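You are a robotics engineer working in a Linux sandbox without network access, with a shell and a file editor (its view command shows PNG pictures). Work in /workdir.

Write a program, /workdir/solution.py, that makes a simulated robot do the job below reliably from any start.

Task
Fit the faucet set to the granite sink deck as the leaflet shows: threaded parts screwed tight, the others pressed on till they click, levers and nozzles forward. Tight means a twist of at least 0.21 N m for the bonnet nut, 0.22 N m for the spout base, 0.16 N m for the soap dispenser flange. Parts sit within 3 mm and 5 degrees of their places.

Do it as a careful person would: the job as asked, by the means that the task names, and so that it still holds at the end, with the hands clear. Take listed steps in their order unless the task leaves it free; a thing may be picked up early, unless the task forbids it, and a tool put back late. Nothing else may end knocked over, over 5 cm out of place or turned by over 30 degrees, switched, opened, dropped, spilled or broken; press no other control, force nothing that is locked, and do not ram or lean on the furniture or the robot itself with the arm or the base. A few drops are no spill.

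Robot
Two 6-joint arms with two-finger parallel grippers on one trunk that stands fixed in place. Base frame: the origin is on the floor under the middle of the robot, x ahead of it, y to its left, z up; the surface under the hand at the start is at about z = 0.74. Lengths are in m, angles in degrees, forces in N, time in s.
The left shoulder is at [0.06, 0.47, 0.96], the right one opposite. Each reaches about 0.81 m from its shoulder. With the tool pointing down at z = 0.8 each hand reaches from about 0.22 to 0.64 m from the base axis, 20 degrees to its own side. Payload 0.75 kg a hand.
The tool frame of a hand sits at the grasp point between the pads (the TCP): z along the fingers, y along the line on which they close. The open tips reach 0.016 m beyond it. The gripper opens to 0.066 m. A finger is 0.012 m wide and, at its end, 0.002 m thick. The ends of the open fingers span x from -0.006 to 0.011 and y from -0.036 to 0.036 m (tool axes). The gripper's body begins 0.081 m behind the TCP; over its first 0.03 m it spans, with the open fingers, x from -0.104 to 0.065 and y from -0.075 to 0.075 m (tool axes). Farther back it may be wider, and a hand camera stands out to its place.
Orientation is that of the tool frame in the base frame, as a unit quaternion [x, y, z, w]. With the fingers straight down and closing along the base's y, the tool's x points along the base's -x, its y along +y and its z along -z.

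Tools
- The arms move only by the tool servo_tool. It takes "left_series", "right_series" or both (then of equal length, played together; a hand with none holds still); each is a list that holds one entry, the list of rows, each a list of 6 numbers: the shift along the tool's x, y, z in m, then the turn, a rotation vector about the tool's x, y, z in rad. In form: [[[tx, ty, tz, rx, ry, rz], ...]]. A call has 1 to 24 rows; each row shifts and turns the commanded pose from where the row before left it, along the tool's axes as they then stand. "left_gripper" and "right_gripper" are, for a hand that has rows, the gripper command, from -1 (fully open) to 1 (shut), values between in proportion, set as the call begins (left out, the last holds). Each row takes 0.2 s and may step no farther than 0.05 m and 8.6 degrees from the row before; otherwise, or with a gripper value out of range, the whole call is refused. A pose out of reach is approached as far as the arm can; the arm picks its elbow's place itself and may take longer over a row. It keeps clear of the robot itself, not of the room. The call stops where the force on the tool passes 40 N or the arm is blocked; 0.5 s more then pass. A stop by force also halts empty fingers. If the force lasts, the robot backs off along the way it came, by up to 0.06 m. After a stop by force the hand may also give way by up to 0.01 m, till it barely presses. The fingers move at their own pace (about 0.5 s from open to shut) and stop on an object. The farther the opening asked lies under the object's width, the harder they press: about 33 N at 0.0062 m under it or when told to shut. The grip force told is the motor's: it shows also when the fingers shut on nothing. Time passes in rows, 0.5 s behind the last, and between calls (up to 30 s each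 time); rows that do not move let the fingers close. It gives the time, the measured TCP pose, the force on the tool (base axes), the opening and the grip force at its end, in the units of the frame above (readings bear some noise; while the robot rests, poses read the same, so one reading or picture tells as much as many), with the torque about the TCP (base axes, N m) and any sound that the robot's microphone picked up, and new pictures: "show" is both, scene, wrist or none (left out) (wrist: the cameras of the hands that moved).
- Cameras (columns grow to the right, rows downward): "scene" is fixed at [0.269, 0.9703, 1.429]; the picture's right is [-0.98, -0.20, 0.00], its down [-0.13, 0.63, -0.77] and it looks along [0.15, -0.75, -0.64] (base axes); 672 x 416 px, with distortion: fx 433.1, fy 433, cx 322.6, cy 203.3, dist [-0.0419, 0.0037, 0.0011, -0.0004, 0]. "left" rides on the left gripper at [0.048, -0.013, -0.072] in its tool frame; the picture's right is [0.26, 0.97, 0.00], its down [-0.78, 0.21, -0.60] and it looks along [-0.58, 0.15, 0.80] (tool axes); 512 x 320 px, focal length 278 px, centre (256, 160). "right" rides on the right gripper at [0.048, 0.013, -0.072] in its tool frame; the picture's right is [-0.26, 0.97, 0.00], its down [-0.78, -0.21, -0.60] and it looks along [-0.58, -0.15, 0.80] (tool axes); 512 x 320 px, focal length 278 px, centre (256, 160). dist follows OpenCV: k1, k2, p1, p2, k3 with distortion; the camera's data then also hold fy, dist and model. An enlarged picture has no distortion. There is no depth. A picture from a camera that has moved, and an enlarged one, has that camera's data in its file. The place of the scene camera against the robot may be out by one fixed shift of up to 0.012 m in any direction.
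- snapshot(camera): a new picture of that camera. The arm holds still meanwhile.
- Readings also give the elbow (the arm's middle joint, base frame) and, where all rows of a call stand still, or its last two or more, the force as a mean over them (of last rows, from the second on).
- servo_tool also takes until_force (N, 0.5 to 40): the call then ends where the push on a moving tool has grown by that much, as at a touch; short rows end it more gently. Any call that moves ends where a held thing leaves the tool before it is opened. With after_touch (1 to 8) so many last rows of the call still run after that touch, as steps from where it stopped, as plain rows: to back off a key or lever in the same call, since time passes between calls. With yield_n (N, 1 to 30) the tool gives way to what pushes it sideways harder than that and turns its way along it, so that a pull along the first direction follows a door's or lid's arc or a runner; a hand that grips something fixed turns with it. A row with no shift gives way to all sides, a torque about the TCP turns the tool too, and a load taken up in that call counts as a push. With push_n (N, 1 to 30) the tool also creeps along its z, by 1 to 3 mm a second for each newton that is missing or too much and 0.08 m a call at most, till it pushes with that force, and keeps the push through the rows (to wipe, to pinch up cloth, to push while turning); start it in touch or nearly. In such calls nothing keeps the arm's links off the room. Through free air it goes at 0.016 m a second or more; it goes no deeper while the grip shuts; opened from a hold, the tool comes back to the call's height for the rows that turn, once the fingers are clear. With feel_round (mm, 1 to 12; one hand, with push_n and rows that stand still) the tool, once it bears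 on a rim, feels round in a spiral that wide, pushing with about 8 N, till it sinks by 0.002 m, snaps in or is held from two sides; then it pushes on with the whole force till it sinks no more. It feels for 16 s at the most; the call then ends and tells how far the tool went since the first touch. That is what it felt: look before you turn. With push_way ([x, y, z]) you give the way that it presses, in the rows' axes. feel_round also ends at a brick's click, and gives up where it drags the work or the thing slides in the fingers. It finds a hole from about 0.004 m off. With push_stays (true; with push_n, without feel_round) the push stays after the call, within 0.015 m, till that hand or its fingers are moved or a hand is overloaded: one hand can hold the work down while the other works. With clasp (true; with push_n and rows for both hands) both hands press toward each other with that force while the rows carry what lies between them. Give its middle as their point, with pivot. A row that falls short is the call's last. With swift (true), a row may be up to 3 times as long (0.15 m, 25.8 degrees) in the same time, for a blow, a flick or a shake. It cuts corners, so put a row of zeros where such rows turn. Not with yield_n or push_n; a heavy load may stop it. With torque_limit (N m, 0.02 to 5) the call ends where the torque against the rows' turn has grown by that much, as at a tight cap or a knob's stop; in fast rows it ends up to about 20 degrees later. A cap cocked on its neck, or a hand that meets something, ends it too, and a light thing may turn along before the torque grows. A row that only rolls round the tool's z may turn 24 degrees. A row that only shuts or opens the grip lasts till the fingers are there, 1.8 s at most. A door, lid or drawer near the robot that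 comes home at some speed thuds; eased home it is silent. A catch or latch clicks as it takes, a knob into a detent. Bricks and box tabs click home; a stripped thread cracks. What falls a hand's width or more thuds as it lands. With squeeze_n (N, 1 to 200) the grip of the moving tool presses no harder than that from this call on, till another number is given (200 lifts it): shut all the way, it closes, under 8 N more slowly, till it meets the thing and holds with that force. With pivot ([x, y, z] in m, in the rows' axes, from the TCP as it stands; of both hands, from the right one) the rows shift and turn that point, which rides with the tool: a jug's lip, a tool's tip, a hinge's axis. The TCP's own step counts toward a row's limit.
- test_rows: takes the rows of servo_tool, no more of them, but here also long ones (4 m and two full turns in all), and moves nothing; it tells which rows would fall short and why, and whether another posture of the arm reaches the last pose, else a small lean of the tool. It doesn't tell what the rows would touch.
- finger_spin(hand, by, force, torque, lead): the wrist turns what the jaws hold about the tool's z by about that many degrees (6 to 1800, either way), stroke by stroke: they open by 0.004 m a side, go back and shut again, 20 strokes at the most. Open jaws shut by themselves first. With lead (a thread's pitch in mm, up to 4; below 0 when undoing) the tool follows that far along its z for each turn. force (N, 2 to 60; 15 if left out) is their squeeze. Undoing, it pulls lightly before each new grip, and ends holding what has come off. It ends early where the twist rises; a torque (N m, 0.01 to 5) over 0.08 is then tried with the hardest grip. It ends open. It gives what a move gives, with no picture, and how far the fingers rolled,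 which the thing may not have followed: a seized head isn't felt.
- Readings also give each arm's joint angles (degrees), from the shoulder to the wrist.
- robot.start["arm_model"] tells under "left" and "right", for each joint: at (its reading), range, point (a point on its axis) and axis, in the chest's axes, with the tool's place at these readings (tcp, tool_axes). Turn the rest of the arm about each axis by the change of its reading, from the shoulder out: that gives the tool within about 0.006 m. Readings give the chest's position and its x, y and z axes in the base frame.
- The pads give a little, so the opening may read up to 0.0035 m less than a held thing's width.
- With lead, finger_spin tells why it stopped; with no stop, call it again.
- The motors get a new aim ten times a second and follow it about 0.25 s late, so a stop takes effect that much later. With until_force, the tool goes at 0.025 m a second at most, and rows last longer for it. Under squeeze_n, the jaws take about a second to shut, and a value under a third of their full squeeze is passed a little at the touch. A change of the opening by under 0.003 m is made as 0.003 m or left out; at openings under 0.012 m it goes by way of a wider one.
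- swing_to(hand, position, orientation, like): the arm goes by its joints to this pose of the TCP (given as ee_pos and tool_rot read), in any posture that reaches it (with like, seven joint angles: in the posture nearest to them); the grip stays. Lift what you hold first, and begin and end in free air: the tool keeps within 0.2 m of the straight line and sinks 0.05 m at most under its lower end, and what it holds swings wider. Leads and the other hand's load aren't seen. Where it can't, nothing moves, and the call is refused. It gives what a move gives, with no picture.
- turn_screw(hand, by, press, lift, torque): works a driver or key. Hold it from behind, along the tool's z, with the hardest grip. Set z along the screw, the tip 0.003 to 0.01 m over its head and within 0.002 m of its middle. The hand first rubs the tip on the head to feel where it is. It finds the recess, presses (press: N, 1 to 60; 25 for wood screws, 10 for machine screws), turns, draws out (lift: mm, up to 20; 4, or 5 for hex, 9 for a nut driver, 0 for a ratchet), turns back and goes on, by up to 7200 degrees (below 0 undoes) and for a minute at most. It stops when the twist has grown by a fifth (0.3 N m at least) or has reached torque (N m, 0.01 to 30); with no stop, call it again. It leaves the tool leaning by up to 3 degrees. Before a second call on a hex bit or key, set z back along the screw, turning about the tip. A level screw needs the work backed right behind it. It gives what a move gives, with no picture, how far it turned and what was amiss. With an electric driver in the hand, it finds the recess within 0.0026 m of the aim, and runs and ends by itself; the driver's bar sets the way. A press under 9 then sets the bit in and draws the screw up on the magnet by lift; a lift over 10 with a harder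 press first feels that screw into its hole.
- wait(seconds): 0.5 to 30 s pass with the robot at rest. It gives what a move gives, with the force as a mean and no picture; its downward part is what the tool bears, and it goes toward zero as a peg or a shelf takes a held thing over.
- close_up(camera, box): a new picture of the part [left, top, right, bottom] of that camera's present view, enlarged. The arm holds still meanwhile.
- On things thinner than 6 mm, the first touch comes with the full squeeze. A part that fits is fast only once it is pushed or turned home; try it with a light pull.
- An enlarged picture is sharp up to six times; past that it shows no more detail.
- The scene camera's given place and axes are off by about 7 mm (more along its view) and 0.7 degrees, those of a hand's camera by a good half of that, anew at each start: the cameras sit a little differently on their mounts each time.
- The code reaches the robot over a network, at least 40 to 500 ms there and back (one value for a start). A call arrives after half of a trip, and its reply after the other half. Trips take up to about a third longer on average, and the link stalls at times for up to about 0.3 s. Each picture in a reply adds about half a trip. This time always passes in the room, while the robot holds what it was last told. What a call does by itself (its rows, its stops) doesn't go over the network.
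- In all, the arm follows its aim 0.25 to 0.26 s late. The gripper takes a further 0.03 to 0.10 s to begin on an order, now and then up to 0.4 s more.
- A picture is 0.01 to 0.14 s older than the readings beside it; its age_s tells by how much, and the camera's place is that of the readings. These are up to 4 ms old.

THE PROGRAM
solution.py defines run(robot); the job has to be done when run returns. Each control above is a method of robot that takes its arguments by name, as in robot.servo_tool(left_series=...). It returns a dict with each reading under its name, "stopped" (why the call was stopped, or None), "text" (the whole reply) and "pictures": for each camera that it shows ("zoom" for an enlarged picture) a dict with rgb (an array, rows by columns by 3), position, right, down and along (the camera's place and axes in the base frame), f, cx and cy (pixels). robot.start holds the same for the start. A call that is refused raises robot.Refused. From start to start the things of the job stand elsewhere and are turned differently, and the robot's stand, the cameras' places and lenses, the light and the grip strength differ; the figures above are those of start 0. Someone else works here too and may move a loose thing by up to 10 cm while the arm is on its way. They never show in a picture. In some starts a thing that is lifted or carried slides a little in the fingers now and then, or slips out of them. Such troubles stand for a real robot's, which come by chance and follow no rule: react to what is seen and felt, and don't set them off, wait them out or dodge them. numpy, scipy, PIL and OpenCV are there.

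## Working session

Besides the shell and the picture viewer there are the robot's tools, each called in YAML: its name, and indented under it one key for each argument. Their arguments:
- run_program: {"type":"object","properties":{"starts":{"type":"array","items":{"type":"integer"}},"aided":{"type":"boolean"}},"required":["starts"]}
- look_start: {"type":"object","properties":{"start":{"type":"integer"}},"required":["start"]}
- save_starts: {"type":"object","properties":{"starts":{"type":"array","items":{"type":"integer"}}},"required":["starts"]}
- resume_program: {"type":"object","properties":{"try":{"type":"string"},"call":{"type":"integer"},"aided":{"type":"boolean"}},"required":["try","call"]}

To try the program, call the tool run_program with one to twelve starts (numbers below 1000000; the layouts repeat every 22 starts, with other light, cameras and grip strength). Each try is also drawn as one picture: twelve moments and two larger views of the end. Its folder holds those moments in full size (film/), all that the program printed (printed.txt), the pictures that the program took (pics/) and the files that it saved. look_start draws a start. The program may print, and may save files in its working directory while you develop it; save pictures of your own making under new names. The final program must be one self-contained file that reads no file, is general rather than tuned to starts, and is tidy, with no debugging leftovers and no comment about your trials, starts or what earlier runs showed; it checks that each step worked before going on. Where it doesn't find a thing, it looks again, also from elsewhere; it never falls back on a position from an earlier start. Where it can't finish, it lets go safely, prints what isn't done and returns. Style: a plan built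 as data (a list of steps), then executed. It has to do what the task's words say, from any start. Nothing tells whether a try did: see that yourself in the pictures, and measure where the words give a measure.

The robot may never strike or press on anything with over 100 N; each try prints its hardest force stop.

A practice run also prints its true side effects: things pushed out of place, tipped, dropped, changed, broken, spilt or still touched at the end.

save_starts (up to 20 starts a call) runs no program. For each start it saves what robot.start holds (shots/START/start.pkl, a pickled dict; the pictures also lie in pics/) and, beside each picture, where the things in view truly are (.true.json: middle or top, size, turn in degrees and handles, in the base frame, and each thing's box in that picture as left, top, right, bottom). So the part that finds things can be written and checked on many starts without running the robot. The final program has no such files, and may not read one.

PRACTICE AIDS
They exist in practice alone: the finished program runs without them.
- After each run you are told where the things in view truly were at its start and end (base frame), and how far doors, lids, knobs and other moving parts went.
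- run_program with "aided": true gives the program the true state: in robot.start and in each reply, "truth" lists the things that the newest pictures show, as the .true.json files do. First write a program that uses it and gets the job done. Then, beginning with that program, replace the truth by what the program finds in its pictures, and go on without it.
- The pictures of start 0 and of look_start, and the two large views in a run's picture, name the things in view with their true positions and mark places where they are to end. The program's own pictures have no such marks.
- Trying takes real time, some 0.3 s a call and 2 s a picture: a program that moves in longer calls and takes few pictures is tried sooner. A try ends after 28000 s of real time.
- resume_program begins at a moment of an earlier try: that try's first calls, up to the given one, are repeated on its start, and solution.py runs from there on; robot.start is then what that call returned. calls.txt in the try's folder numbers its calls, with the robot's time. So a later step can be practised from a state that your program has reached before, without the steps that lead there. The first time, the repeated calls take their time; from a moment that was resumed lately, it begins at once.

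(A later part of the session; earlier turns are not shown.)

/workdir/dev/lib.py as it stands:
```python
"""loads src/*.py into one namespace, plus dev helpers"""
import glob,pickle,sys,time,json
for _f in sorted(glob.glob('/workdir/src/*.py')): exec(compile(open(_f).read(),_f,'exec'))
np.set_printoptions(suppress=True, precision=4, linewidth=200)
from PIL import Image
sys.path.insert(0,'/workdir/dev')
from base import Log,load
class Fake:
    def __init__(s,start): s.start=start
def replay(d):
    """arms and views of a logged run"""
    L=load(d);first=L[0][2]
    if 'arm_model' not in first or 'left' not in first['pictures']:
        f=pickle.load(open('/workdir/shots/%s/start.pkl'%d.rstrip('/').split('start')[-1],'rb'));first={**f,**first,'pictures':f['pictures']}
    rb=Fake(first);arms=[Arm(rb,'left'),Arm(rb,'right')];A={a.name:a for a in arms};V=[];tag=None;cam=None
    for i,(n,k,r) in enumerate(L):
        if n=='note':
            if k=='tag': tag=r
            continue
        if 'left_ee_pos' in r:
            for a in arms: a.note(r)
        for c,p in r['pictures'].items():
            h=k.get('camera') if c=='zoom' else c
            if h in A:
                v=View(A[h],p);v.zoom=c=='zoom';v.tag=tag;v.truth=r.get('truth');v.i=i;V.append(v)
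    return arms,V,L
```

```bash
cd /workdir; cat src/72_survey.py src/40_scene.py; sed -n 1,101p src/45_find.py
```

```text
# ---------------------------------------------------------------- surveying the table

HEADROOM = 0.215
RECOGNISED = 0.27


class Surveyor(Handler):
    """Looks over the whole table, and finds the deck and the parts."""

    def home(self, step):
        return self.scene.deck.pose @ shift(0, STATIONS[step.station] * MM, step.seat * MM)

    def outlooks(self, arm, targets, tilts, sweep):
        """Tool poses high over the table from which the camera looks at the targets, as far as the arm can take them."""
        count = len(targets)
        tools, eyes, sights = self.cameras(arm, self.random.uniform(-sweep, sweep, count), self.random.uniform(*tilts, count))
        body = apply(tools, self.scene.hand.points(GRIP_OPEN))
        distance = (HEADROOM + 0.025 + eyes[:, 2] - body[..., 2].min(1)) / np.maximum(-sights[:, 2], 0.1)
        places = targets - distance[:, None] * sights - eyes
        tools = shift(*places.T) @ tools
        q, ahead = arm.solve(tools), body[..., 0] + places[:, :1]
        farthest = np.where(np.abs(places[:, 1] + 0.38) < 0.1, 0.78, 0.68)
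        return tools[arm.comfortable(q) & (np.abs(q[:, 0]) < 100 * DEG) & (q[:, 2] < 145 * DEG) & (places[:, 1] * arm.side > -0.12)
                     & (distance < 0.62) & (ahead.max(1) < farthest) & (ahead.min(1) > 0.08)]

    def viewpoints(self, arm, varied):
        """Tool poses that look steeply down on all of an arm's side; if varied, also slanting ones for the calibration."""
        grid = np.array(list(itertools.product(np.arange(0.24, 0.77, 0.04), np.arange(-0.08, 0.7, 0.04) * arm.side, [TABLE])))
        grid = grid[grid[:, 1] > -0.56]
        chosen = []
        for x, y, tilt in itertools.product((0.38, 0.58), (-0.03, 0.15, 0.33), (-25, 5, 30)) if varied else ():
            chosen += list(self.outlooks(arm, np.tile([x, y * arm.side, TABLE], (150, 1)), (tilt - 14, tilt + 14), 120)[:1])
        offered = np.concatenate([self.outlooks(arm, grid, (-60, 0), 180) for _ in range(6)])
        worth = np.array([arm.sample.within(arm.sample.tool @ inverse(tool)).shows(grid) * unit(tool[:3, 3] + 0.07 * UP - grid)[:, 2] ** 8
                          for tool in [*chosen, *offered]])
        seen, worth = 0.05 + worth[:len(chosen)].sum(0), worth[len(chosen):]
        for _ in range(9 if varied else 13):
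            best = np.log(seen + worth).sum(1).argmax()
            chosen.append(offered[best])
            seen, worth[best] = seen + worth[best], 0
        return chosen

    def tour(self, varied=False):
        """Views of the whole table from both hands."""
        views = []
        for arm in sorted(self.arms, key=lambda arm: arm is not self.arm):
            self.use(arm)
            arm.set_gap(GRIP_OPEN)
            relief = self.scene.relief()
            tools = [tool for tool in self.viewpoints(arm, varied) if self.clear(arm.solve(tool)[None], relief)]
            while tools:
                nearest = np.abs(arm.solve(np.array(tools)) - arm.goal).max(1).argmin()
                self.travel(tools.pop(nearest), show="wrist", rest=3)
                views.append(arm.view())
        return views

    def calibrate(self):
        """Finds the errors of the arms and the height of the table; returns the views taken and the points seen in them."""
        calibration, self.scene.table = Calibration(self.arms), TABLE + HEADROOM - 0.02
        for self.arm in self.arms:
            self.park()
        for _ in range(3):
            for view in self.tour(varied=True):
                calibration.add(view)
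            if calibration.adjust():
                heights = calibration.points[:, 2] - DECK_HEIGHT
                self.scene.table = np.median(heights[np.abs(heights - TABLE) < 0.014])
                return calibration.views, calibration.points
        raise Failed("the cameras can't be calibrated")

    def find_deck(self, overview, views):
        scene, deck = self.scene, self.scene.shapes["deck"]
        if not scene.things:
            scene.add("deck", np.eye(4))
            for kind, y in STATIONS.items():
                scene.add(kind, shift(y=y * MM))
        rough = [confirm(deck, pose, views, (3, 3, 1, 0.1, 0.1, 1))
                 for pose in overview.search(deck, turned(deck, shift(z=DECK_HEIGHT), math.pi), 3)]
        moved = max(rough, key=MERIT)[1] @ turn(2, [0, math.pi]) @ inverse(scene.deck.pose)
        merit, moved = max((confirm(scene.assembly(), pose, views, (2, 2, 1, 0.01, 0.01, 0.5), count=10) for pose in moved), key=MERIT)
        if merit < RECOGNISED:
            raise Lost("the deck can't be found")
        scene.move_deck(moved)
        scene.table = scene.deck.pose[2, 3] - DECK_HEIGHT

    def find_leaflet(self, points):
        """Puts a board through the feature points that rise behind the deck."""
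        offsets = points - self.scene.deck.middle
        points = near = points[(np.abs(offsets - [0.25, 0, 0.13]) < [0.19, 0.4, 0.15]).all(1)]
        for limit in (0.05, 0.02, 0.008, 0.004):
            if len(near) < 20:
                return
            middle = near.mean(0)
            normal = np.linalg.svd(near - middle, full_matrices=False)[2][2]
            near = points[np.abs((points - middle) @ normal) < limit]
        normal *= np.sign(normal[2])
        pose = shift(*middle) @ turn(2, math.atan2(-normal[1], -normal[0])) @ turn(1, -math.acos(normal[2]))
        across = np.percentile(apply(inverse(pose), near)[:, 1], [3, 97]).mean()
        self.scene.add("leaflet", pose @ shift((self.scene.table - middle[2]) / pose[2, 0], across), loose=True)

    def candidates(self, kind, overview, oddness):
        """Poses at which a kind of thing may be, each with how unusual it is."""
        shape, found = self.scene.shapes[kind], []
        if kind in ("tray", "stand"):
            return [(pose, 0) for pose in overview.search(shape, turned(shape, np.eye(4), math.pi), 3)]
        if family(kind) in SLOTS:
            holder, x, y, z = SLOTS[family(kind)]
            slots = [thing.pose @ turn(2, end) @ shift(-x * MM, side * MM, z * MM) for thing in self.scene.of_kind(holder)
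                     for end in (0, math.pi) for side in {y, -y}]
            found = [(slot @ turn(2, yaw * DEG), 0) for slot in slots for yaw in (range(-48, 49, 6) if kind == "spout" else [0])]
        for poses, odd in self.lying(kind) if oddness or not found else ():
            found += [(pose, odd) for pose in overview.search(shape, poses, 5)] if odd <= oddness else []
        return found

    def lying(self, kind):
        """For each way that a part can rest: its poses at all headings, and how unusual it is."""
        shape = self.scene.shapes[kind]
        for rest, oddness in rest_poses(kind, shape):
            period = 2 * math.pi if family(kind) in KEYED or abs(rest[2, 2]) < 0.99 else math.pi / 3 if kind == "nut" else 0
            yield turned(shape, rest, period), oddness

    def on_top(self, kind, overview):
        """Offers of the poses in which a part may have fallen on the deck, the tray or the stand."""
        scene, shape, offers = self.scene, self.scene.shapes[kind], []
        for top, (poses, _) in itertools.product(scene.of_kind("deck", "tray", "stand"), self.lying(kind)):
            height = top.pose[2, 3] + top.shape.high[2] - scene.table
            found = [Thing(kind, shape, pose) for pose in overview.search(shape, shift(z=height) @ poses, 60)]
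            found = [thing for thing in found if (np.abs(apply(inverse(top.pose), thing.middle[None])[0, :2]) < top.shape.high[:2]).all()]
            offers += [(kind, thing.pose, 2) for thing in found
                       if not any(thing.overlaps(other) for other in scene.on_deck() if other is not top)][:3]
        return offers

    def recognise(self, wanted, views, offers):
        """Adds the wanted kinds to the scene at the offered (kind, pose, oddness) that match best; returns those still wanted."""
        scene, rated = self.scene, []
        for kind, pose, oddness in offers:
            shape = scene.shapes[kind]
            others = scene.around(apply(pose, shape.middle[None])[0])
            lean = 0.05 if pose[2, 2] > 0.999 and kind != "spout" else 1.5
            fits = [confirm(shape, pose, views, (2.5, 2.5, 1, lean, lean, 4), others)]
            if kind == "sprayer" and fits[0][0] > 0.17:
                fits += [confirm(shape, rolled, views, (3, 3, 1, 6, 6, 4), others) for rolled in fits[0][1] @ turn(2, SPINS[::6])]
            merit, pose = max(fits, key=MERIT)
            thing, holders = Thing(kind, shape, pose, True), ["tray", "stand"] if oddness > 1 else SLOTS.get(family(kind), [])[:1]
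            gain = merit - 0.03 * oddness - RECOGNISED
            if gain > 0:
                rivals = [other for other in scene.things if other.kind not in holders and (other.loose or oddness < 2)]
                rated.append((gain - sum(0.2 if other.kind == "leaflet" else 1 for other in rivals if thing.overlaps(other)), thing))
        places = []
        for gain, thing in sorted(rated, key=MERIT, reverse=True):
            place = next((place for place in places if thing.overlaps(next(iter(place.values()))[1])), None)
            if place is not None:
                place.setdefault(thing.kind, (gain, thing))
            elif gain > 0:
                places.append({thing.kind: (gain, thing)})
        gains = np.reshape([max(place.get(kind, [0])[0], 0) for kind in wanted for place in places], (len(wanted), len(places)))
        chosen = {row: places[column][wanted[row]][1] for row, column in zip(*linear_sum_assignment(gains, maximize=True)) if gains[row, column]}
        scene.things += chosen.values()
        return [kind for row, kind in enumerate(wanted) if row not in chosen]

    def on_station(self, step):
        """Offers of the poses in which a part may have been left on its station."""
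        yaws = SPINS[::3] if family(step.part) in KEYED else SPINS[:12:3] if step.part == "nut" else [0]
        poses = [shift(z=rise * MM) @ turn(2, yaw) for rise in np.arange(0, step.entry - step.seat + 4, 4) for yaw in yaws]
        if step.ring:
            poses += [shift(z=(step.entry + 1) * MM) @ turn(2, yaw) @ shift(-12 * MM) @ turn(1, tilt * DEG) @ shift(14 * MM)
                      for yaw in SPINS[::6] for tilt in (15, 22, 29, 36)]
        return [(step.part, self.home(step) @ pose, 2) for pose in poses]

    def find_all(self, views, steps, points=None):
        """Finds the deck, the tray, the stand and the parts for the steps anew; returns the kinds that it could not find."""
        scene, overview, parts = self.scene, Overview(views, self.scene.table), [step.part for step in steps]
        known = [thing for thing in scene.things + scene.unseen if thing.is_part]
        earlier = [(thing.kind, thing.pose, 0) for thing in known]
        scene.things = [thing for thing in scene.things if not thing.loose or thing.kind == "leaflet"]
        scene.unseen = known
        self.find_deck(overview, views)
        if points is not None:
            self.find_leaflet(points)
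        self.recognise(["tray", "stand"], views, [(kind, *offer) for kind in ("tray", "stand") for offer in self.candidates(kind, overview, 0)])
        overview.blot_out([thing for thing in scene.things if thing.shape.radius > 0.1])
        parts = self.recognise(parts, views, [offer for offer in earlier if offer[0] != steps[0].part])
        for oddness in (1,) if earlier else (0, 1):
            offers = [(kind, *offer) for kind in sorted(set(parts)) for offer in self.candidates(kind, overview, oddness)]
            offers += [offer for offer in earlier + self.on_station(steps[0]) if offer[0] in parts] if earlier else []
            parts = self.recognise(parts, views, offers)
        if earlier and steps[0].part in parts:
            parts = self.recognise(parts, views, self.on_top(steps[0].part, Overview(views, scene.table)))
        scene.things += [Thing("rails", scene.shapes["rails"], thing.pose, True) for thing in scene.of_kind("tray")]
        scene.unseen = [thing for thing in known if thing.kind in parts and not any(map(thing.overlaps, scene.of_kind(thing.kind)))]
        return parts

    def survey(self, steps):
        """Looks over the table, and again from other places while a part for the steps is missing."""
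        scene = self.scene
        views, points = (self.tour(), None) if scene.things else self.calibrate()
        for _ in range(2):
            if not self.find_all(views, steps, points):
                break
            views, points = views + self.tour(), None
        else:
            self.find_all(views, steps)
        if scene.area is None:
            scene.area = np.vstack([apply(thing.pose, thing.shape.sparse)[:, :2] for thing in scene.things if thing.kind != "sprayer"])
# ---------------------------------------------------------------- what is where

FIXTURES = ("tray", "rails", "stand", "leaflet")
# The robot's own body fills the space up to this x and z.
BODY = (0.185, 0.835)


@dataclass(eq=False)
class Thing:
    kind: str
    shape: Shape
    pose: np.ndarray
    loose: bool = False

    @property
    def middle(self):
        return apply(self.pose, self.shape.middle[None])[0]

    @property
    def is_part(self):
        return self.loose and self.kind not in FIXTURES

    def moved(self, motion):
        return Thing(self.kind, self.shape, motion @ self.pose, self.loose)

    def overlaps(self, other):
        """Whether much of one of the two lies in the same space as the other."""
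        mine, theirs = (apply(thing.pose, thing.shape.sparse) for thing in (self, other))
        reach, share = (20 * MM, 0.1) if other.kind == "leaflet" else (6 * MM, 0.3)
        return (cKDTree(theirs).query(mine)[0] < reach).sum() > share * min(len(mine), len(theirs))


def box_points(*limits):
    """A coarse grid over the faces of a box."""
    grid = np.array(list(itertools.product(*[np.linspace(low, high, (high - low) // 17 + 2) for low, high in limits])))
    return grid[np.isclose(grid[..., None], limits).any((1, 2))]


class Hand:
    """Points on the gripper, each with the index of the margin that it has to keep from things."""

    def __init__(self):
        grid = np.stack(np.meshgrid(*[np.linspace(0, 1, 24)] * 3), -1).reshape(-1, 3)
        u, v, w = grid[((grid == 0) | (grid == 1)).any(1)].T[..., None]
        finger = np.vstack([sum(share * ((1 - u) * ((1 - v) * level[0] + v * level[1]) + u * ((1 - v) * level[2] + v * level[3]))
                                for share, level in ((1 - w, piece[:4]), (w, piece[4:]))) for piece in FINGER])
        tip = np.vstack([FINGER[0][:4], thinned(finger[finger[:, 2] > -8 * MM], 3.5 * MM)])
        root = thinned(finger[finger[:, 2] <= -8 * MM], 8 * MM)
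        boxes = [((-22, 22), (-76, 76), (-103, -71)), ((22, 44), (-16, 16), (-92, -78)), ((-118, -68), (-24, 24), (-142, -97)),
                 ((-68, -22), (-20, 20), (-135, -108)), ((-42, 22), (-34, 34), (-230, -103))]
        cube = np.array(list(itertools.product((-8, 0, 8), repeat=3))) @ [[0.26, 0.97, 0], [-0.78, 0.21, -0.6], [-0.58, 0.15, 0.8]]
        self.finger = np.vstack([tip, root])
        self.body = np.vstack([box_points(*box) for box in boxes] + [(cube + [53.5, -14.5, -80]) * [1, side, 1] for side in (1, -1)]) * MM
        self.margins = np.r_[np.tile(np.repeat([0, 1], [len(tip), len(root)]), 2), np.full(len(self.body), 2)]

    def points(self, gap):
        finger = self.finger + [0, gap / 2, 0]
        return np.vstack([finger, finger * [1, -1, 1], self.body])


class Relief:
    """Height maps of the things on the table, grown by several margins."""

    CELL, CORNER, SIZE = 1.5 * MM, np.array([0.1, -0.85]), (620, 1160)

    def __init__(self, table, things, caution, yielding=FIXTURES):
        self.table, self.margins = table, np.maximum(np.array([1.5, 4.5, 9, 18]) * caution, 1.5 * (caution > 0)) * MM
        heights = np.zeros(self.SIZE, np.float32)
        heights[:round((BODY[0] - self.CORNER[0]) / self.CELL)] = BODY[1]
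        for thing in things:
            points = apply(thing.pose, thing.shape.surface)
            np.maximum.at(heights, self.cells(points), points[:, 2] - 3 * MM * (thing.kind in yielding))
        heights = cv2.morphologyEx(heights, cv2.MORPH_CLOSE, np.ones((5, 5)))
        self.maps = np.array([margin + cv2.dilate(heights, cv2.getStructuringElement(
            cv2.MORPH_ELLIPSE, (2 * round(margin / self.CELL) + 1,) * 2)) for margin in self.margins])

    def cells(self, points):
        cells = np.clip(((points[..., :2] - self.CORNER) / self.CELL).astype(int), 0, np.array(self.SIZE) - 1)
        return cells[..., 0], cells[..., 1]

    def touches(self, points, margins):
        """Which points come closer to a thing than their margins."""
        return points[..., 2] < self.maps[(margins, *self.cells(points))]

    def crowding(self, points, margins, dip=0.5 * MM):
        """For each set of points: infinite if it hits something, else growing as it comes near things.

        The fingertips may be aimed into the table by the dip, since the arm gives way.
        """
        lowest = (points[..., 2] - self.margins[margins] - dip * (margins > 0)).min(-1) + self.margins[0] - self.table
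        cost = 0.1 * np.sqrt(self.touches(points, margins + 1).sum(-1)) + np.maximum(1 - lowest / (2 * MM), 0)
        return np.where(self.touches(points, margins).any(-1) | (lowest < -dip), np.inf, cost)


class Scene:
    """The things on the table, those that are lost from sight, its height, and points that span an area that is sure to be table."""

    def __init__(self):
        self.shapes, self.hand = build_shapes(), Hand()
        self.things, self.unseen, self.table, self.area = [], [], TABLE, None

    def add(self, kind, pose, loose=False):
        self.things.append(Thing(kind, self.shapes[kind], pose, loose))
        return self.things[-1]

    def of_kind(self, *kinds):
        return [thing for thing in self.things if thing.kind in kinds]

    @property
    def deck(self):
        return self.of_kind("deck")[0]

    def on_deck(self):
        return [thing for thing in self.things if not thing.loose]

    def move_deck(self, motion):
        for thing in self.on_deck():
            thing.pose = motion @ thing.pose

    def assembly(self):
        return Group([(thing.shape, thing.pose) for thing in self.on_deck()])

    def relief(self, without=None, caution=1.0, things=None):
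        """The relief round a part. The fingertips may be aimed a little into what the gasket lies on, as it is so flat."""
        bottom = apply(without.pose, without.shape.surface)[:, 2].min() if without else self.table
        yielding = FIXTURES + ("deck",) * (without is not None and without.kind == "gasket")
        things = [thing for thing in things or self.things + self.unseen if thing is not without]
        return Relief(np.clip(bottom, self.table - 1.5 * MM, self.table), things, caution, yielding)

    def around(self, point, *without):
        """(shape, pose) of the things that may hide a point."""
        return [(thing.shape, thing.pose) for thing in self.things
                if thing not in without and np.linalg.norm(thing.middle - point) < thing.shape.radius + 0.12]
# ---------------------------------------------------------------- finding things

MERIT = operator.itemgetter(0)


class Overview:
    """Level edges at each height over the table, as a map fused from many views."""

    CELL, CORNER, SIZE = 2 * MM, np.array([0.14, -0.7]), (380, 780)

    def __init__(self, views, table):
        self.table, self.levels, self.layers = table, {}, []
        for view in views:
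            along_x, along_y, floor = gradients(view.rgb)
            field = edge_field(along_x, along_y, 1.5 * floor) @ [1, 1j]
            rays = view.rays(np.indices(view.size).T)
            slope = -unit(rays)[..., 2]
            weight = view.clear * (slope > 0.5) * slope ** 4 / (view.eye[2] - table) ** 2
            tangents = 1j * np.sqrt(field)
            across = np.cross(rays, np.dstack([tangents.real, tangents.imag]) @ view.pose[:3, :2].T)[..., :2] @ [1, 1j]
            field = weight * np.abs(field) * np.exp(2j * np.angle(across))
            self.layers.append((view, cv2.GaussianBlur(np.dstack([field.real, field.imag, weight]), (0, 0), 0.6).astype(np.float16)))

    def blot_out(self, things):
        """Leaves out all that shows these things or is hidden by them."""
        self.levels = {}
        for (view, layer), thing in itertools.product(self.layers, things):
            pixels, depth = view.project(apply(thing.pose, thing.shape.sparse))
            if (depth > 0.05).any():
                outline = cv2.convexHull(pixels[depth > 0.05].astype(np.int32))
                layer[cv2.fillConvexPoly(np.zeros(layer.shape[:2], np.uint8), outline, 1) > 0] = 0

    def level(self, index):
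        """The map at a height of so many cells, as two planes like those of edge_field."""
        if index not in self.levels:
            total = np.zeros(self.SIZE + (3,), np.float32)
            plane = np.array([[0, self.CELL, self.CORNER[0]], [self.CELL, 0, self.CORNER[1]], [0, 0, self.table + index * self.CELL], [0, 0, 1]])
            for view, layer in self.layers:
                lens = np.array([[view.focal, 0, view.centre[0], 0], [0, view.focal, view.centre[1], 0], [0, 0, 1, 0]])
                total += cv2.warpPerspective(layer.astype(np.float32), lens @ inverse(view.pose) @ plane, self.SIZE[::-1], flags=cv2.WARP_INVERSE_MAP | 1)
            self.levels[index] = np.moveaxis(total[..., :2] / (total[..., 2:] + 3), -1, 0).copy()
        return self.levels[index]

    def search(self, shape, poses, count):
        """The best places for a shape, each in the best of several poses about the origin of the table."""
        best, choice = np.zeros(self.SIZE, np.float32), np.zeros(self.SIZE, int)
        for number, pose in enumerate(poses):
            index = shape.outline(apply(inverse(pose), np.array([[0, 0, 0.2 + 4 * shape.radius]]))[0])
            index = np.random.default_rng(0).permutation(index[np.abs(shape.tangents[index] @ pose[2, :3]) < 0.5])[:110]
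            cells = np.rint(apply(pose, shape.points[index]) / self.CELL).astype(int)
            ways = -(shape.tangents[index] @ pose[:2, :3].T @ [1, 1j]) ** 2 / len(index)
            pad = np.abs(cells[:, :2]).max(0)
            score = np.zeros(self.SIZE - 2 * pad, np.float32)
            for (x, y, z), way in zip(cells + [*pad, 0], ways):
                for plane, factor in zip(self.level(z), (way.real, way.imag)):
                    cv2.scaleAdd(plane[x:x + len(score), y:y + score.shape[1]], factor, score, score)
            score = np.pad(score, np.c_[pad, pad])
            choice[score > best] = number
            best = np.maximum(best, score)
        peaks = np.argwhere((best == ndimage.maximum_filter(best, 11)) & (best > 0))
        return [shift(*self.CORNER + np.array([x, y]) * self.CELL, self.table) @ poses[choice[x, y]]
                for x, y in peaks[np.argsort(-best[tuple(peaks.T)])[:count]]]


def turned(shape, pose, period=2 * math.pi):
    """A pose at all headings within a period, in steps that move the shape by a few millimetres."""
    return list(turn(2, np.linspace(0, period, int(period * shape.radius / (4.4 * MM)) + 1, endpoint=False)) @ pose)


def best_views(views, points, others, count):
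    """The views that show the points most fully and from nearest."""
    points = points[::len(points) // 40 + 1]
    merits = np.array([view.shows(points).mean() ** 2 / np.linalg.norm(view.eye - points.mean(0)) for view in views])
    for index in np.argsort(-merits)[:2 * count]:
        merits[index] *= views[index].shows(points, others).mean() / max(views[index].shows(points).mean(), 0.01)
    return [views[index] for index in np.argsort(-merits)[:count] if merits[index] > 0]


def colour_match(shape, pose, views, others):
    """From -1 to 1: how far the coloured faces have the colour of their finish."""
    verdicts = []
    for view in views:
        points = apply(pose, shape.surface)
        index = np.flatnonzero((shape.finishes != "chrome") & ((shape.normals @ pose[:3, :3].T * unit(view.eye - points)).sum(1) > 0.4))
        index = index[::len(index) // 300 + 1]
        index = index[view.shows(points[index], [(shape, pose), *others])]
        red, green, blue = view.rgb[tuple(np.rint(view.project(points[index])[0]).astype(int).T[::-1])].T + 8.0
        tests = {"black": green < 95, "white": (green > 115) & (np.abs(np.log(red / blue)) < 0.45), "brass": red > 1.55 * blue,
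                 "red": red > 1.3 * green, "blue": blue > 1.15 * green}
        verdicts += [(finish, test) for finish, passed in tests.items() for test in passed[shape.finishes[index] == finish]]
    shares = [np.mean([test for finish, test in verdicts if finish == name]) for name in {finish for finish, _ in verdicts}]
    return 2 * np.mean(shares) - 1 if shares else 0.0


def confirm(shape, pose, views, spread, others=(), count=7):
    """Fits a pose to the best of many views, and returns how well its edges and colours match there, and the pose."""
    views = best_views(views, apply(pose, shape.points), others, count)
    pose, _ = refine(shape, pose, views, spread, others=others, grains=(1.2, 0.8))
    seen = sightings(shape, pose, views, 0.8 * MM, others)
    match = np.average([s.rate(pose[None])[0] for s in seen], weights=[s.share / s.grain ** 2 for s in seen]) if seen else 0.0
    return match * (1 + 0.35 * colour_match(shape, pose, views, others) if isinstance(shape, Shape) else 1), pose
```

```bash
cd /workdir; cat dev/full.py; cat dev/sim.py; cat dev/simall.sh; cat dev/build.py; cat solution.py
```

```text
"""whole job with logging"""
from harness import *
import traceback,resource
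def note(*a):
    say(*a);print(*a,file=H.steps,flush=True)
def now(): return f'#{H.base+H.robot.n}'
class J(Job):
    def find_all(s,views,steps,points=None):
        t=time.process_time();H.quiet=True;r=super().find_all(views,steps,points);H.quiet=False
        note('FIND',now(),len(views),'missing',r,round(time.process_time()-t),'s');s.V=views
        if points is not None: pickle.dump(([a.errors for a in s.arms],points,s.arm.reply.get('truth')),open('cal.pkl','wb'))
        return r
    stored=False
    def survey(s,steps):
        if s.stored: s.stored=False;return
        old=[(t.kind,t.middle) for t in s.scene.things];super().survey(steps)
        if not old: save_scene(s)
        for th in s.scene.things:
            d=[np.linalg.norm(m-th.middle) for k,m in old if k==th.kind]
            if old and (not d or min(d)>.004):
                note('  MOVED',th.kind,fmt(th.middle,n=0),'by',round(min(d or [9])*1e3),'lean',round(angle_between(th.pose[:3,2],UP)/DEG))
                o=s.scene.around(th.middle,th);b=best_views(s.V,apply(th.pose,th.shape.points),o,1)
                if b: tile(overlay(th.shape,th.pose,b[0],size=160,others=o,text=f'{now()} found {th.kind}'))
    def fit(s,step):
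        i=PLAN.index(step);snap(s,f'{i}_{H.base+H.robot.n}');note(f'STEP {i} {step.part} {now()} t{s.arm.reply["time_s"]:.0f}')
        if s.arm.reply["time_s"]>getattr(H,'cap',1e9): raise TimeoutError
        try: super().fit(step)
        except Exception as e:
            note('  TROUBLE',now(),repr(e),'<',' '.join(f.name for f in traceback.extract_tb(e.__traceback__)[1:]))
            try: scene_zoom(s.arm.pose[:3,3],.12,'trouble');wide(s.arm.view(),'trouble')
            except Exception as e2: say('nopic',e2)
            raise
    def free_hand(s):
        try: super().free_hand()
        except Exception as e: note('  FREE TROUBLE',now(),repr(e),'<',' '.join(f.name for f in traceback.extract_tb(e.__traceback__)[1:]));raise
    def grab(s,thing,move):
        T=thing.pose@move.grasp
        note(f'  grab {now()} {move.arm.name[0]} cost {move.cost:.0f} grip {thing.kind} {move.grip.low}/{move.grip.depth} tilt {math.degrees(math.acos(-T[2,2])):.0f} at {fmt(thing.middle,n=0)}'+('' if move.final else f' > {fmt(move.pose[:2,3],n=0)}'))
        super().grab(thing,move)
    def enter(s,step,seat):
        n=H.robot.n;r=super().enter(step,seat);note(f'  enter {now()} calls {H.robot.n-n}','MISS' if r is None else fmt((r-seat)[:2,3]));return r
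    def let_go(s):
        if s.load.kind=='gasket':
            P=s.arm.pose@s.hold;note(f'  drop {now()} lean {angle_between(P[:3,2],UP)/DEG:.1f} at',fmt((P-s.home(PLAN[0]))[:3,3]),'gap',s.arm.gap)
        super().let_go()
    def measure_hold(s):
        super().measure_hold()
        if s.load.kind=='gasket':
            P=s.arm.pose@s.hold;say(f'   ring lean {angle_between(P[:3,2],UP)/DEG:.1f} at',fmt((P-s.home(PLAN[0]))[:3,3]),'hold',fmt(s.hold[:3,3]),'gap',s.arm.gap,s.arm.reply[s.arm.name+'_grip_force'])
    def sight_load(s,p):
        h=s.arm.pose@s.hold;super().sight_load(p);note('  sighted',now(),fmt((s.arm.pose@s.hold-h)[:3,3]),'hold',fmt(s.hold[:3,3]))
    def face(s,goal):
        r=super().face(goal)
        if abs(heading(r))>0: note(f'  face {now()} {heading(r)/DEG:.1f}')
        return r
    def drag(s,side,pose):
        d=s.scene.deck.pose;r=super().drag(side,pose);note(f'  DRAG {now()} {side} {fmt((pose-d)[:2,3])} {heading(inverse(d)@pose)/DEG:.1f} {r}');return r
    def screw(s,step,seat):
        n=H.robot.n;r=super().screw(step,seat);note(f'  screw {now()} calls {H.robot.n-n} twist {r:.2f}');return r
    def fasten(s,step,seat):
        r=super().fasten(step,seat)
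        if not r: note('  NOT FAST',now())
        return r
    def fasten_again(s,step,thing):
        c=sum(a.clicks for a in s.arms);r=super().fasten_again(step,thing);note('  again',now(),r,'clicks',sum(a.clicks for a in s.arms)-c);return r
    def check(s,step,thing):
        r=super().check(step,thing);P=thing.middle
        T=sorted([t for t in s.arm.reply.get('truth') or [] if family(step.part).split()[-1] in t['name'] and 'deck' not in t['name']],key=lambda t:np.linalg.norm(P-t['centre']))[:1]
        note(f'  check {now()} h {r[0]*1e3:.1f} turn {r[1]/DEG:.1f} lean {angle_between(thing.pose[:3,2],UP)/DEG:.0f}',*[f"| true foot {t['foot_top_z'][0]*1e3-808-step.seat:.0f} tilt {t['tilt']}" for t in T]);return r
def begin(robot):
    H.steps=open('steps.txt','w');return start(robot)
def whole(w):
    names(w)
    try: w.carry_out();w.withdraw();note('LEFT',[s.part for s in w.to_do],now(),'t',round(w.arm.reply['time_s']),'cpu',round(time.process_time()),'real',round(time.time()-H.t0),'MB',resource.getrusage(0).ru_maxrss>>10)
    except Exception: note('CRASH',traceback.format_exc()[-330:])
    finally: flush()
def which(robot):
    for n in range(22):
        try:
            if np.allclose(pickle.load(open(f'/workdir/shots/{n}/start.pkl','rb'))['left_ee_pos'],robot.start['left_ee_pos'],atol=2e-4): return n
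        except FileNotFoundError: pass
def quick(robot,cls,plan=PLAN):
    """a job that starts from the stored survey of this start"""
    n=which(robot);d=sorted(glob.glob(f'/workdir/runs/03[12]_start{n}'))[-1];w=cls(begin(robot),plan);w.number=n;w.stored=True;names(w)
    for a,e in zip(w.arms,pickle.load(open(d+'/cal.pkl','rb'))[0]):
        w.scene.table=TABLE+HEADROOM-.02;w.arm=a;w.park()
    for a,e in zip(w.arms,pickle.load(open(d+'/cal.pkl','rb'))[0]):
        a.errors=e;a.sample.locate();a.swing(a.q)
    w.scene.table,T=pickle.load(open(d+'/things.pkl','rb'))
    for k,p,l in T: w.scene.add(k,p,l)
    if not w.scene.of_kind('rails'): w.scene.add('rails',w.scene.of_kind('tray')[0].pose,True)
    w.scene.area=np.vstack([apply(t.pose,t.shape.sparse)[:,:2] for t in w.scene.things if t.kind!='sprayer'])
    return w
"""offline kinematic robot for checking routes: python3 dev/sim.py START..."""
import sys;sys.path.insert(0,'/workdir/dev')
import lib,traceback
from lib import *
def fmt(x,k=1000,n=0): return '['+' '.join(f'{v*k:.{n}f}' for v in np.ravel(x))+']'
class Rb:
    class Refused(Exception): pass
    def __init__(s,start): s.start=start
N=dict(calls=0,rows=0,pics=0)
class G: W=None
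def play(self,path,rest=2,show='none',**o):
    self.reply=None
    if not len(path): return
    self.goal=path[-1]
    assert not np.isnan(path).any()
    self.read=self.goal;N['calls']+=1;N['rows']+=len(path)+rest;N['pics']+=show!='none';self.cut_short=False;self.aim_known=True
    bad=~((np.array(path)>self.limits[:,0]-5*DEG)&(np.array(path)<self.limits[:,1]+[5*DEG,1.5*DEG,5*DEG,5*DEG,5*DEG,5*DEG])).all()
    if bad: print('   LIMITS',np.degrees(path[-1]))
Arm.play=play
Arm.swing=lambda s,q:play(s,[q]) or True
Arm.view=lambda s:None
Arm.creep=lambda s,t:None
def fingers(s,gap,**o):
    s.set_gap(gap);s.gap=gap if gap>0.001 and abs(gap-.047)>1e-6 else G.W.pending
Arm.fingers=fingers
_sg=Arm.set_gap
def sg(s,g):
    _sg(s,g)
    if not G.W.load and g>0 and abs(g-.047)>1e-6: s.gap=g
Arm.set_gap=sg
class Sim(Job):
    log=[]
    def survey(s,steps):
        if s.failed: raise SystemExit
    def free_hand(s): s.failed=True
    def sight(s,t,v): pass
    def measure_hold(s): pass
    def follow_deck(s,*a): return np.eye(4)
    def look_at(s,thing,tool=None):
        super().look_at(thing,tool);v=s.arm.sample.with_gap(GRIP_OPEN);P=apply(thing.pose,thing.shape.sparse)
        vis=v.within(v.tool@inverse(s.arm.target)).shows(P,s.scene.around(thing.middle,thing)).mean()
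        if vis<.6: s.log.append(f'(look{vis:.1f})')
    def grab(s,thing,move):
        s.pending=move.grip.width*MM;s.log.append(('' if thing.kind==s.step.part else f'[{thing.kind}]')+f'{move.arm.name[0]}{move.cost:.0f}'+('' if move.final else '>'));super().grab(thing,move)
    def drag(s,side,pose):
        d=s.scene.deck.pose;r=super().drag(side,pose);s.log.append(f'(DRAG {side} {fmt((pose-d)[:2,3])} {heading(inverse(s.deck_place)@pose)/DEG:.0f} {r})');return r
    def line_up(self,step,goal):
        arm, mouth = self.arm, shift(z=self.headroom(step)) @ goal
        rim = apply(mouth, lathe((14, -8), (14, 0), (7, 0), sides=12)[0].reshape(-1, 3))
        t=self.lookout(self.places_near(mouth @ inverse(self.hold), (20, 35, 50, 65)), rim, margin=1);self.travel(t)
        v=arm.sample.with_gap(arm.gap);vis=v.within(v.tool@inverse(t)).shows(rim,[(self.load.shape,t@self.hold)]).mean()
        if vis<.5: self.log.append(f'(vis{vis:.1f})')
        # straight glide to the mouth must be free
        rel=self.scene.relief(self.load,.33);top=shift(z=.018)@mouth@inverse(self.hold)
        if step.ring or step.watched: return goal
        q=arm.goal;self.reach(top)
        if arm.goal is not q: self.log.append('(round)')
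        for h in np.linspace(self.headroom(step)+.018,0,12):
            T=shift(z=h)@goal@inverse(self.hold);arm.glide(T)
            if not arm.comfortable(arm.goal): self.log.append('(UNCOMF)');break
        return goal
    def enter(s,step,seat): return seat
    def sight_load(s,p):
        for a in s.arms:
            v=a.sample.with_gap(GRIP_OPEN);P=apply(s.arm.target@s.hold,s.load.shape.sparse)
            if a is not s.arm and (not a.comfortable(a.goal) or not v.within(v.tool@inverse(a.target)).shows(P).all()): s.log.append(f'(WATCH {v.within(v.tool@inverse(a.target)).shows(P).mean():.1f} {v.within(v.tool@inverse(a.target)).shows(P[P[:,2]<P[:,2].min()+.03],s.scene.around(p,s.load)).mean():.1f})')
    def fasten(s,step,seat):
        s.arm.glide(seat)
        if step.twist:
            lo,hi=s.stroke(shift(z=2*MM)@seat@s.hold)
            if hi-lo<100*DEG: s.log.append(f'(str{(hi-lo)/DEG:.0f})')
        th=s.load;s.let_go()
        if family(step.part) in TOPS:
            try:
                m=s.router.push_on(th);a=math.degrees(math.acos(-m.grasp[2,2]))
                if a>25: s.log.append(f'(top{a:.0f})')
            except Failed: s.log.append('(NOTOP)')
        return True
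    def check(s,step,thing):
        s.look_at(thing,s.arm.target)
        return 0,heading(inverse(s.home(step))@thing.pose) if family(step.part) in KEYED else 0
    def fit(s,step):
        s.log=[];t=time.time();s.step=step
        try: super().fit(step)
        except Exception as e:
            s.log.append('<'+' '.join(f.name for f in traceback.extract_tb(e.__traceback__)[1:])+'>')
            if not isinstance(e,Failed): traceback.print_exc()
            if SKIP:
                s.log.append(f'!!!! {e}');s.load=None;th=s.part_for(step);th.pose,th.loose=s.home(step),False
                s.arm.goal=s.arm.read=s.arm.solve(shift(0.22, 0.55 * s.arm.side, 1.12) @ hand_down(0, 0))
            else: raise
        finally:
            if len(s.log)>1 or time.time()-t>8 or int(s.log[0][1:])>9: print(f'{step.part}: {" ".join(s.log)} {time.time()-t:.0f}s',end='; ',flush=True)
SKIP=True
lib.print=lambda *a:None if 'fitted' in a[0] else print('\n  !!',*a)
def load_scene(W,d):
    W.scene.table,T=pickle.load(open(f'/workdir/runs/{d}/things.pkl','rb'))
    for k,p,l in T: W.scene.add(k,p,l)
    if not W.scene.of_kind('rails'): W.scene.add('rails',W.scene.of_kind('tray')[0].pose,True)
    W.scene.area=np.vstack([apply(t.pose,t.shape.sparse)[:,:2] for t in W.scene.things if t.kind!='sprayer'])
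def world(d,upto=0):
    if isinstance(d,int): d=D[d]
    n=int(d.split('start')[-1])%22
    W=G.W=Sim(Rb(pickle.load(open(f'/workdir/shots/{n if n<20 else 0}/start.pkl','rb'))),PLAN);W.failed=False
    load_scene(W,d)
    for W.arm in W.arms: W.park()
    for s in PLAN[:upto]:
        t=W.part_for(s);t.pose=W.home(s);t.loose=False
    W.to_do=W.to_do[upto:]
    return W
D=sorted([d.split('/')[-2] for d in glob.glob('/workdir/runs/03[12]_*/things.pkl')],key=lambda d:int(d.split('start')[1]))
if __name__=='__main__':
  for d in sys.argv[1:]:
    d,_,u=d.partition(':');W=world(int(d) if d.isdigit() else d,int(u or 0))
    print('\n==',d,end=' ');t=time.time()
    try: W.carry_out()
    except SystemExit: pass
    print(N['calls'],'calls',round(time.time()-t),'s');N.update(calls=0,rows=0,pics=0)
#!/bin/bash
cd /workdir; a=("$@"); n=${#a[@]}; h=$(( (n+1)/2 ))
OMP_NUM_THREADS=1 timeout 560 python3 dev/sim.py "${a[@]:0:h}" > tmp/simA.txt 2>&1 &
OMP_NUM_THREADS=1 timeout 560 python3 dev/sim.py "${a[@]:h}" > tmp/simB.txt 2>&1; wait; cat tmp/simA.txt tmp/simB.txt | grep -v '^$' | sed -E 's/ [0-4]s;/;/g'
"""python3 dev/build.py -> writes the clean solution.py"""
import glob
open('/workdir/solution.py','w').write('\n\n'.join(open(f).read() for f in sorted(glob.glob('/workdir/src/*.py'))))
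import sys; sys.path.insert(0,'/workdir/dev')
from full import *
import lib
def run(robot):
    lib.ATTEMPTS=3;H.cap=1200
    whole(quick(robot,J,[PLAN[0],PLAN[3],PLAN[19]]))
```

```bash
cd /workdir; sed -n 1,200p src/20_view.py | grep -n "def \|class "; grep -n "def \|class " src/30_fit.py; grep -n "gasket\|spout\|stand\|tray\|STATIONS\|SLOTS\|DECK" src/15_shapes.py | cut -c1-260
```

```text
13:class View:
16:    def __init__(self, arm, picture):
28:    def locate(self):
35:    def project(self, points):
41:    def rays(self, pixels):
45:    def within(self, frame):
52:    def with_gap(self, gap):
60:    def enlarged(self, points):
70:    def free_of_fingers(self):
79:    def shows(self, points, others=()):
91:    def sensitivity(self):
99:class Calibration:
102:    def __init__(self, arms):
107:    def add(self, view):
126:    def tracks(self):
137:    def adjust(self, rounds=40):
148:        def per_point(values):
6:def gradients(rgb):
13:def edge_field(along_x, along_y, floor):
19:def look_up(image, pixels):
24:class Sighting:
27:    def __init__(self, shape, pose, view, grain, others, margin, most):
44:    def pixels(self, points):
47:    def place(self, poses):
54:    def rate(self, poses):
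60:    def search(self, pose, frame):
79:def sightings(shape, pose, views, grain, others=(), margin=8, most=500):
84:def refine(shape, pose, views, spread, frame=None, others=(), grains=(0.7, 0.35), expected=None):
113:def locate(shape, pose, views, spread, frame=None, others=(), tries=3, grain=0.9):
132:DECK_HEIGHT = 68 * MM
133:DECK_FOOT = 160 * MM
134:# Where the fittings stand along the deck, and where the tray and the stand hold their parts (mm).
135:STATIONS = {"air gap body": -200, "hot valve": -120, "spout stud": -40, "cold valve": 40, "sprayer hole": 120, "soap stud": 200}
136:SLOTS = {"gasket": ("tray", 84.5, 0, 45), "button": ("tray", 23.5, 28, 29.5), "cartridge": ("tray", 32.5, 28, 28.3), "spout": ("stand", 85, 0, 7)}
160:    """All shapes stand on z = 0 with levers and nozzles along +x; the deck has its top at z = 0."""
168:        "hot valve": stud(12, 22, "red"), "cold valve": stud(12, 22, "blue"), "spout stud": stud(13, 25), "soap stud": stud(10, 15),
170:        "tray": Shape(block("wood", (-124, 124), (-48, 48), (0, 38))),
172:        "stand": Shape(block("wood", (-124, 124), (-43.5, 43.5), (0, 38))),
174:        "gasket": Shape(lathe("black", (20, 0), (26, 0), (26, 3), (14, 3), (14, 0), (20, 0))),
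177:        "spout base": Shape(lathe("chrome", (13.5, 12), (13.5, 0), (26, 0), (26, 3.6), (20, 9), (18, 11.5), (18, 33.7), (15.1, 40),
199:        "spout": Shape(lathe("brass", (0, 0), (7.5, 0), (9, 2.5), (9, 30.5), "chrome", (13.4, 30.5), (13.4, 39.5), (10, 44.5), (0, 44.5)),
```

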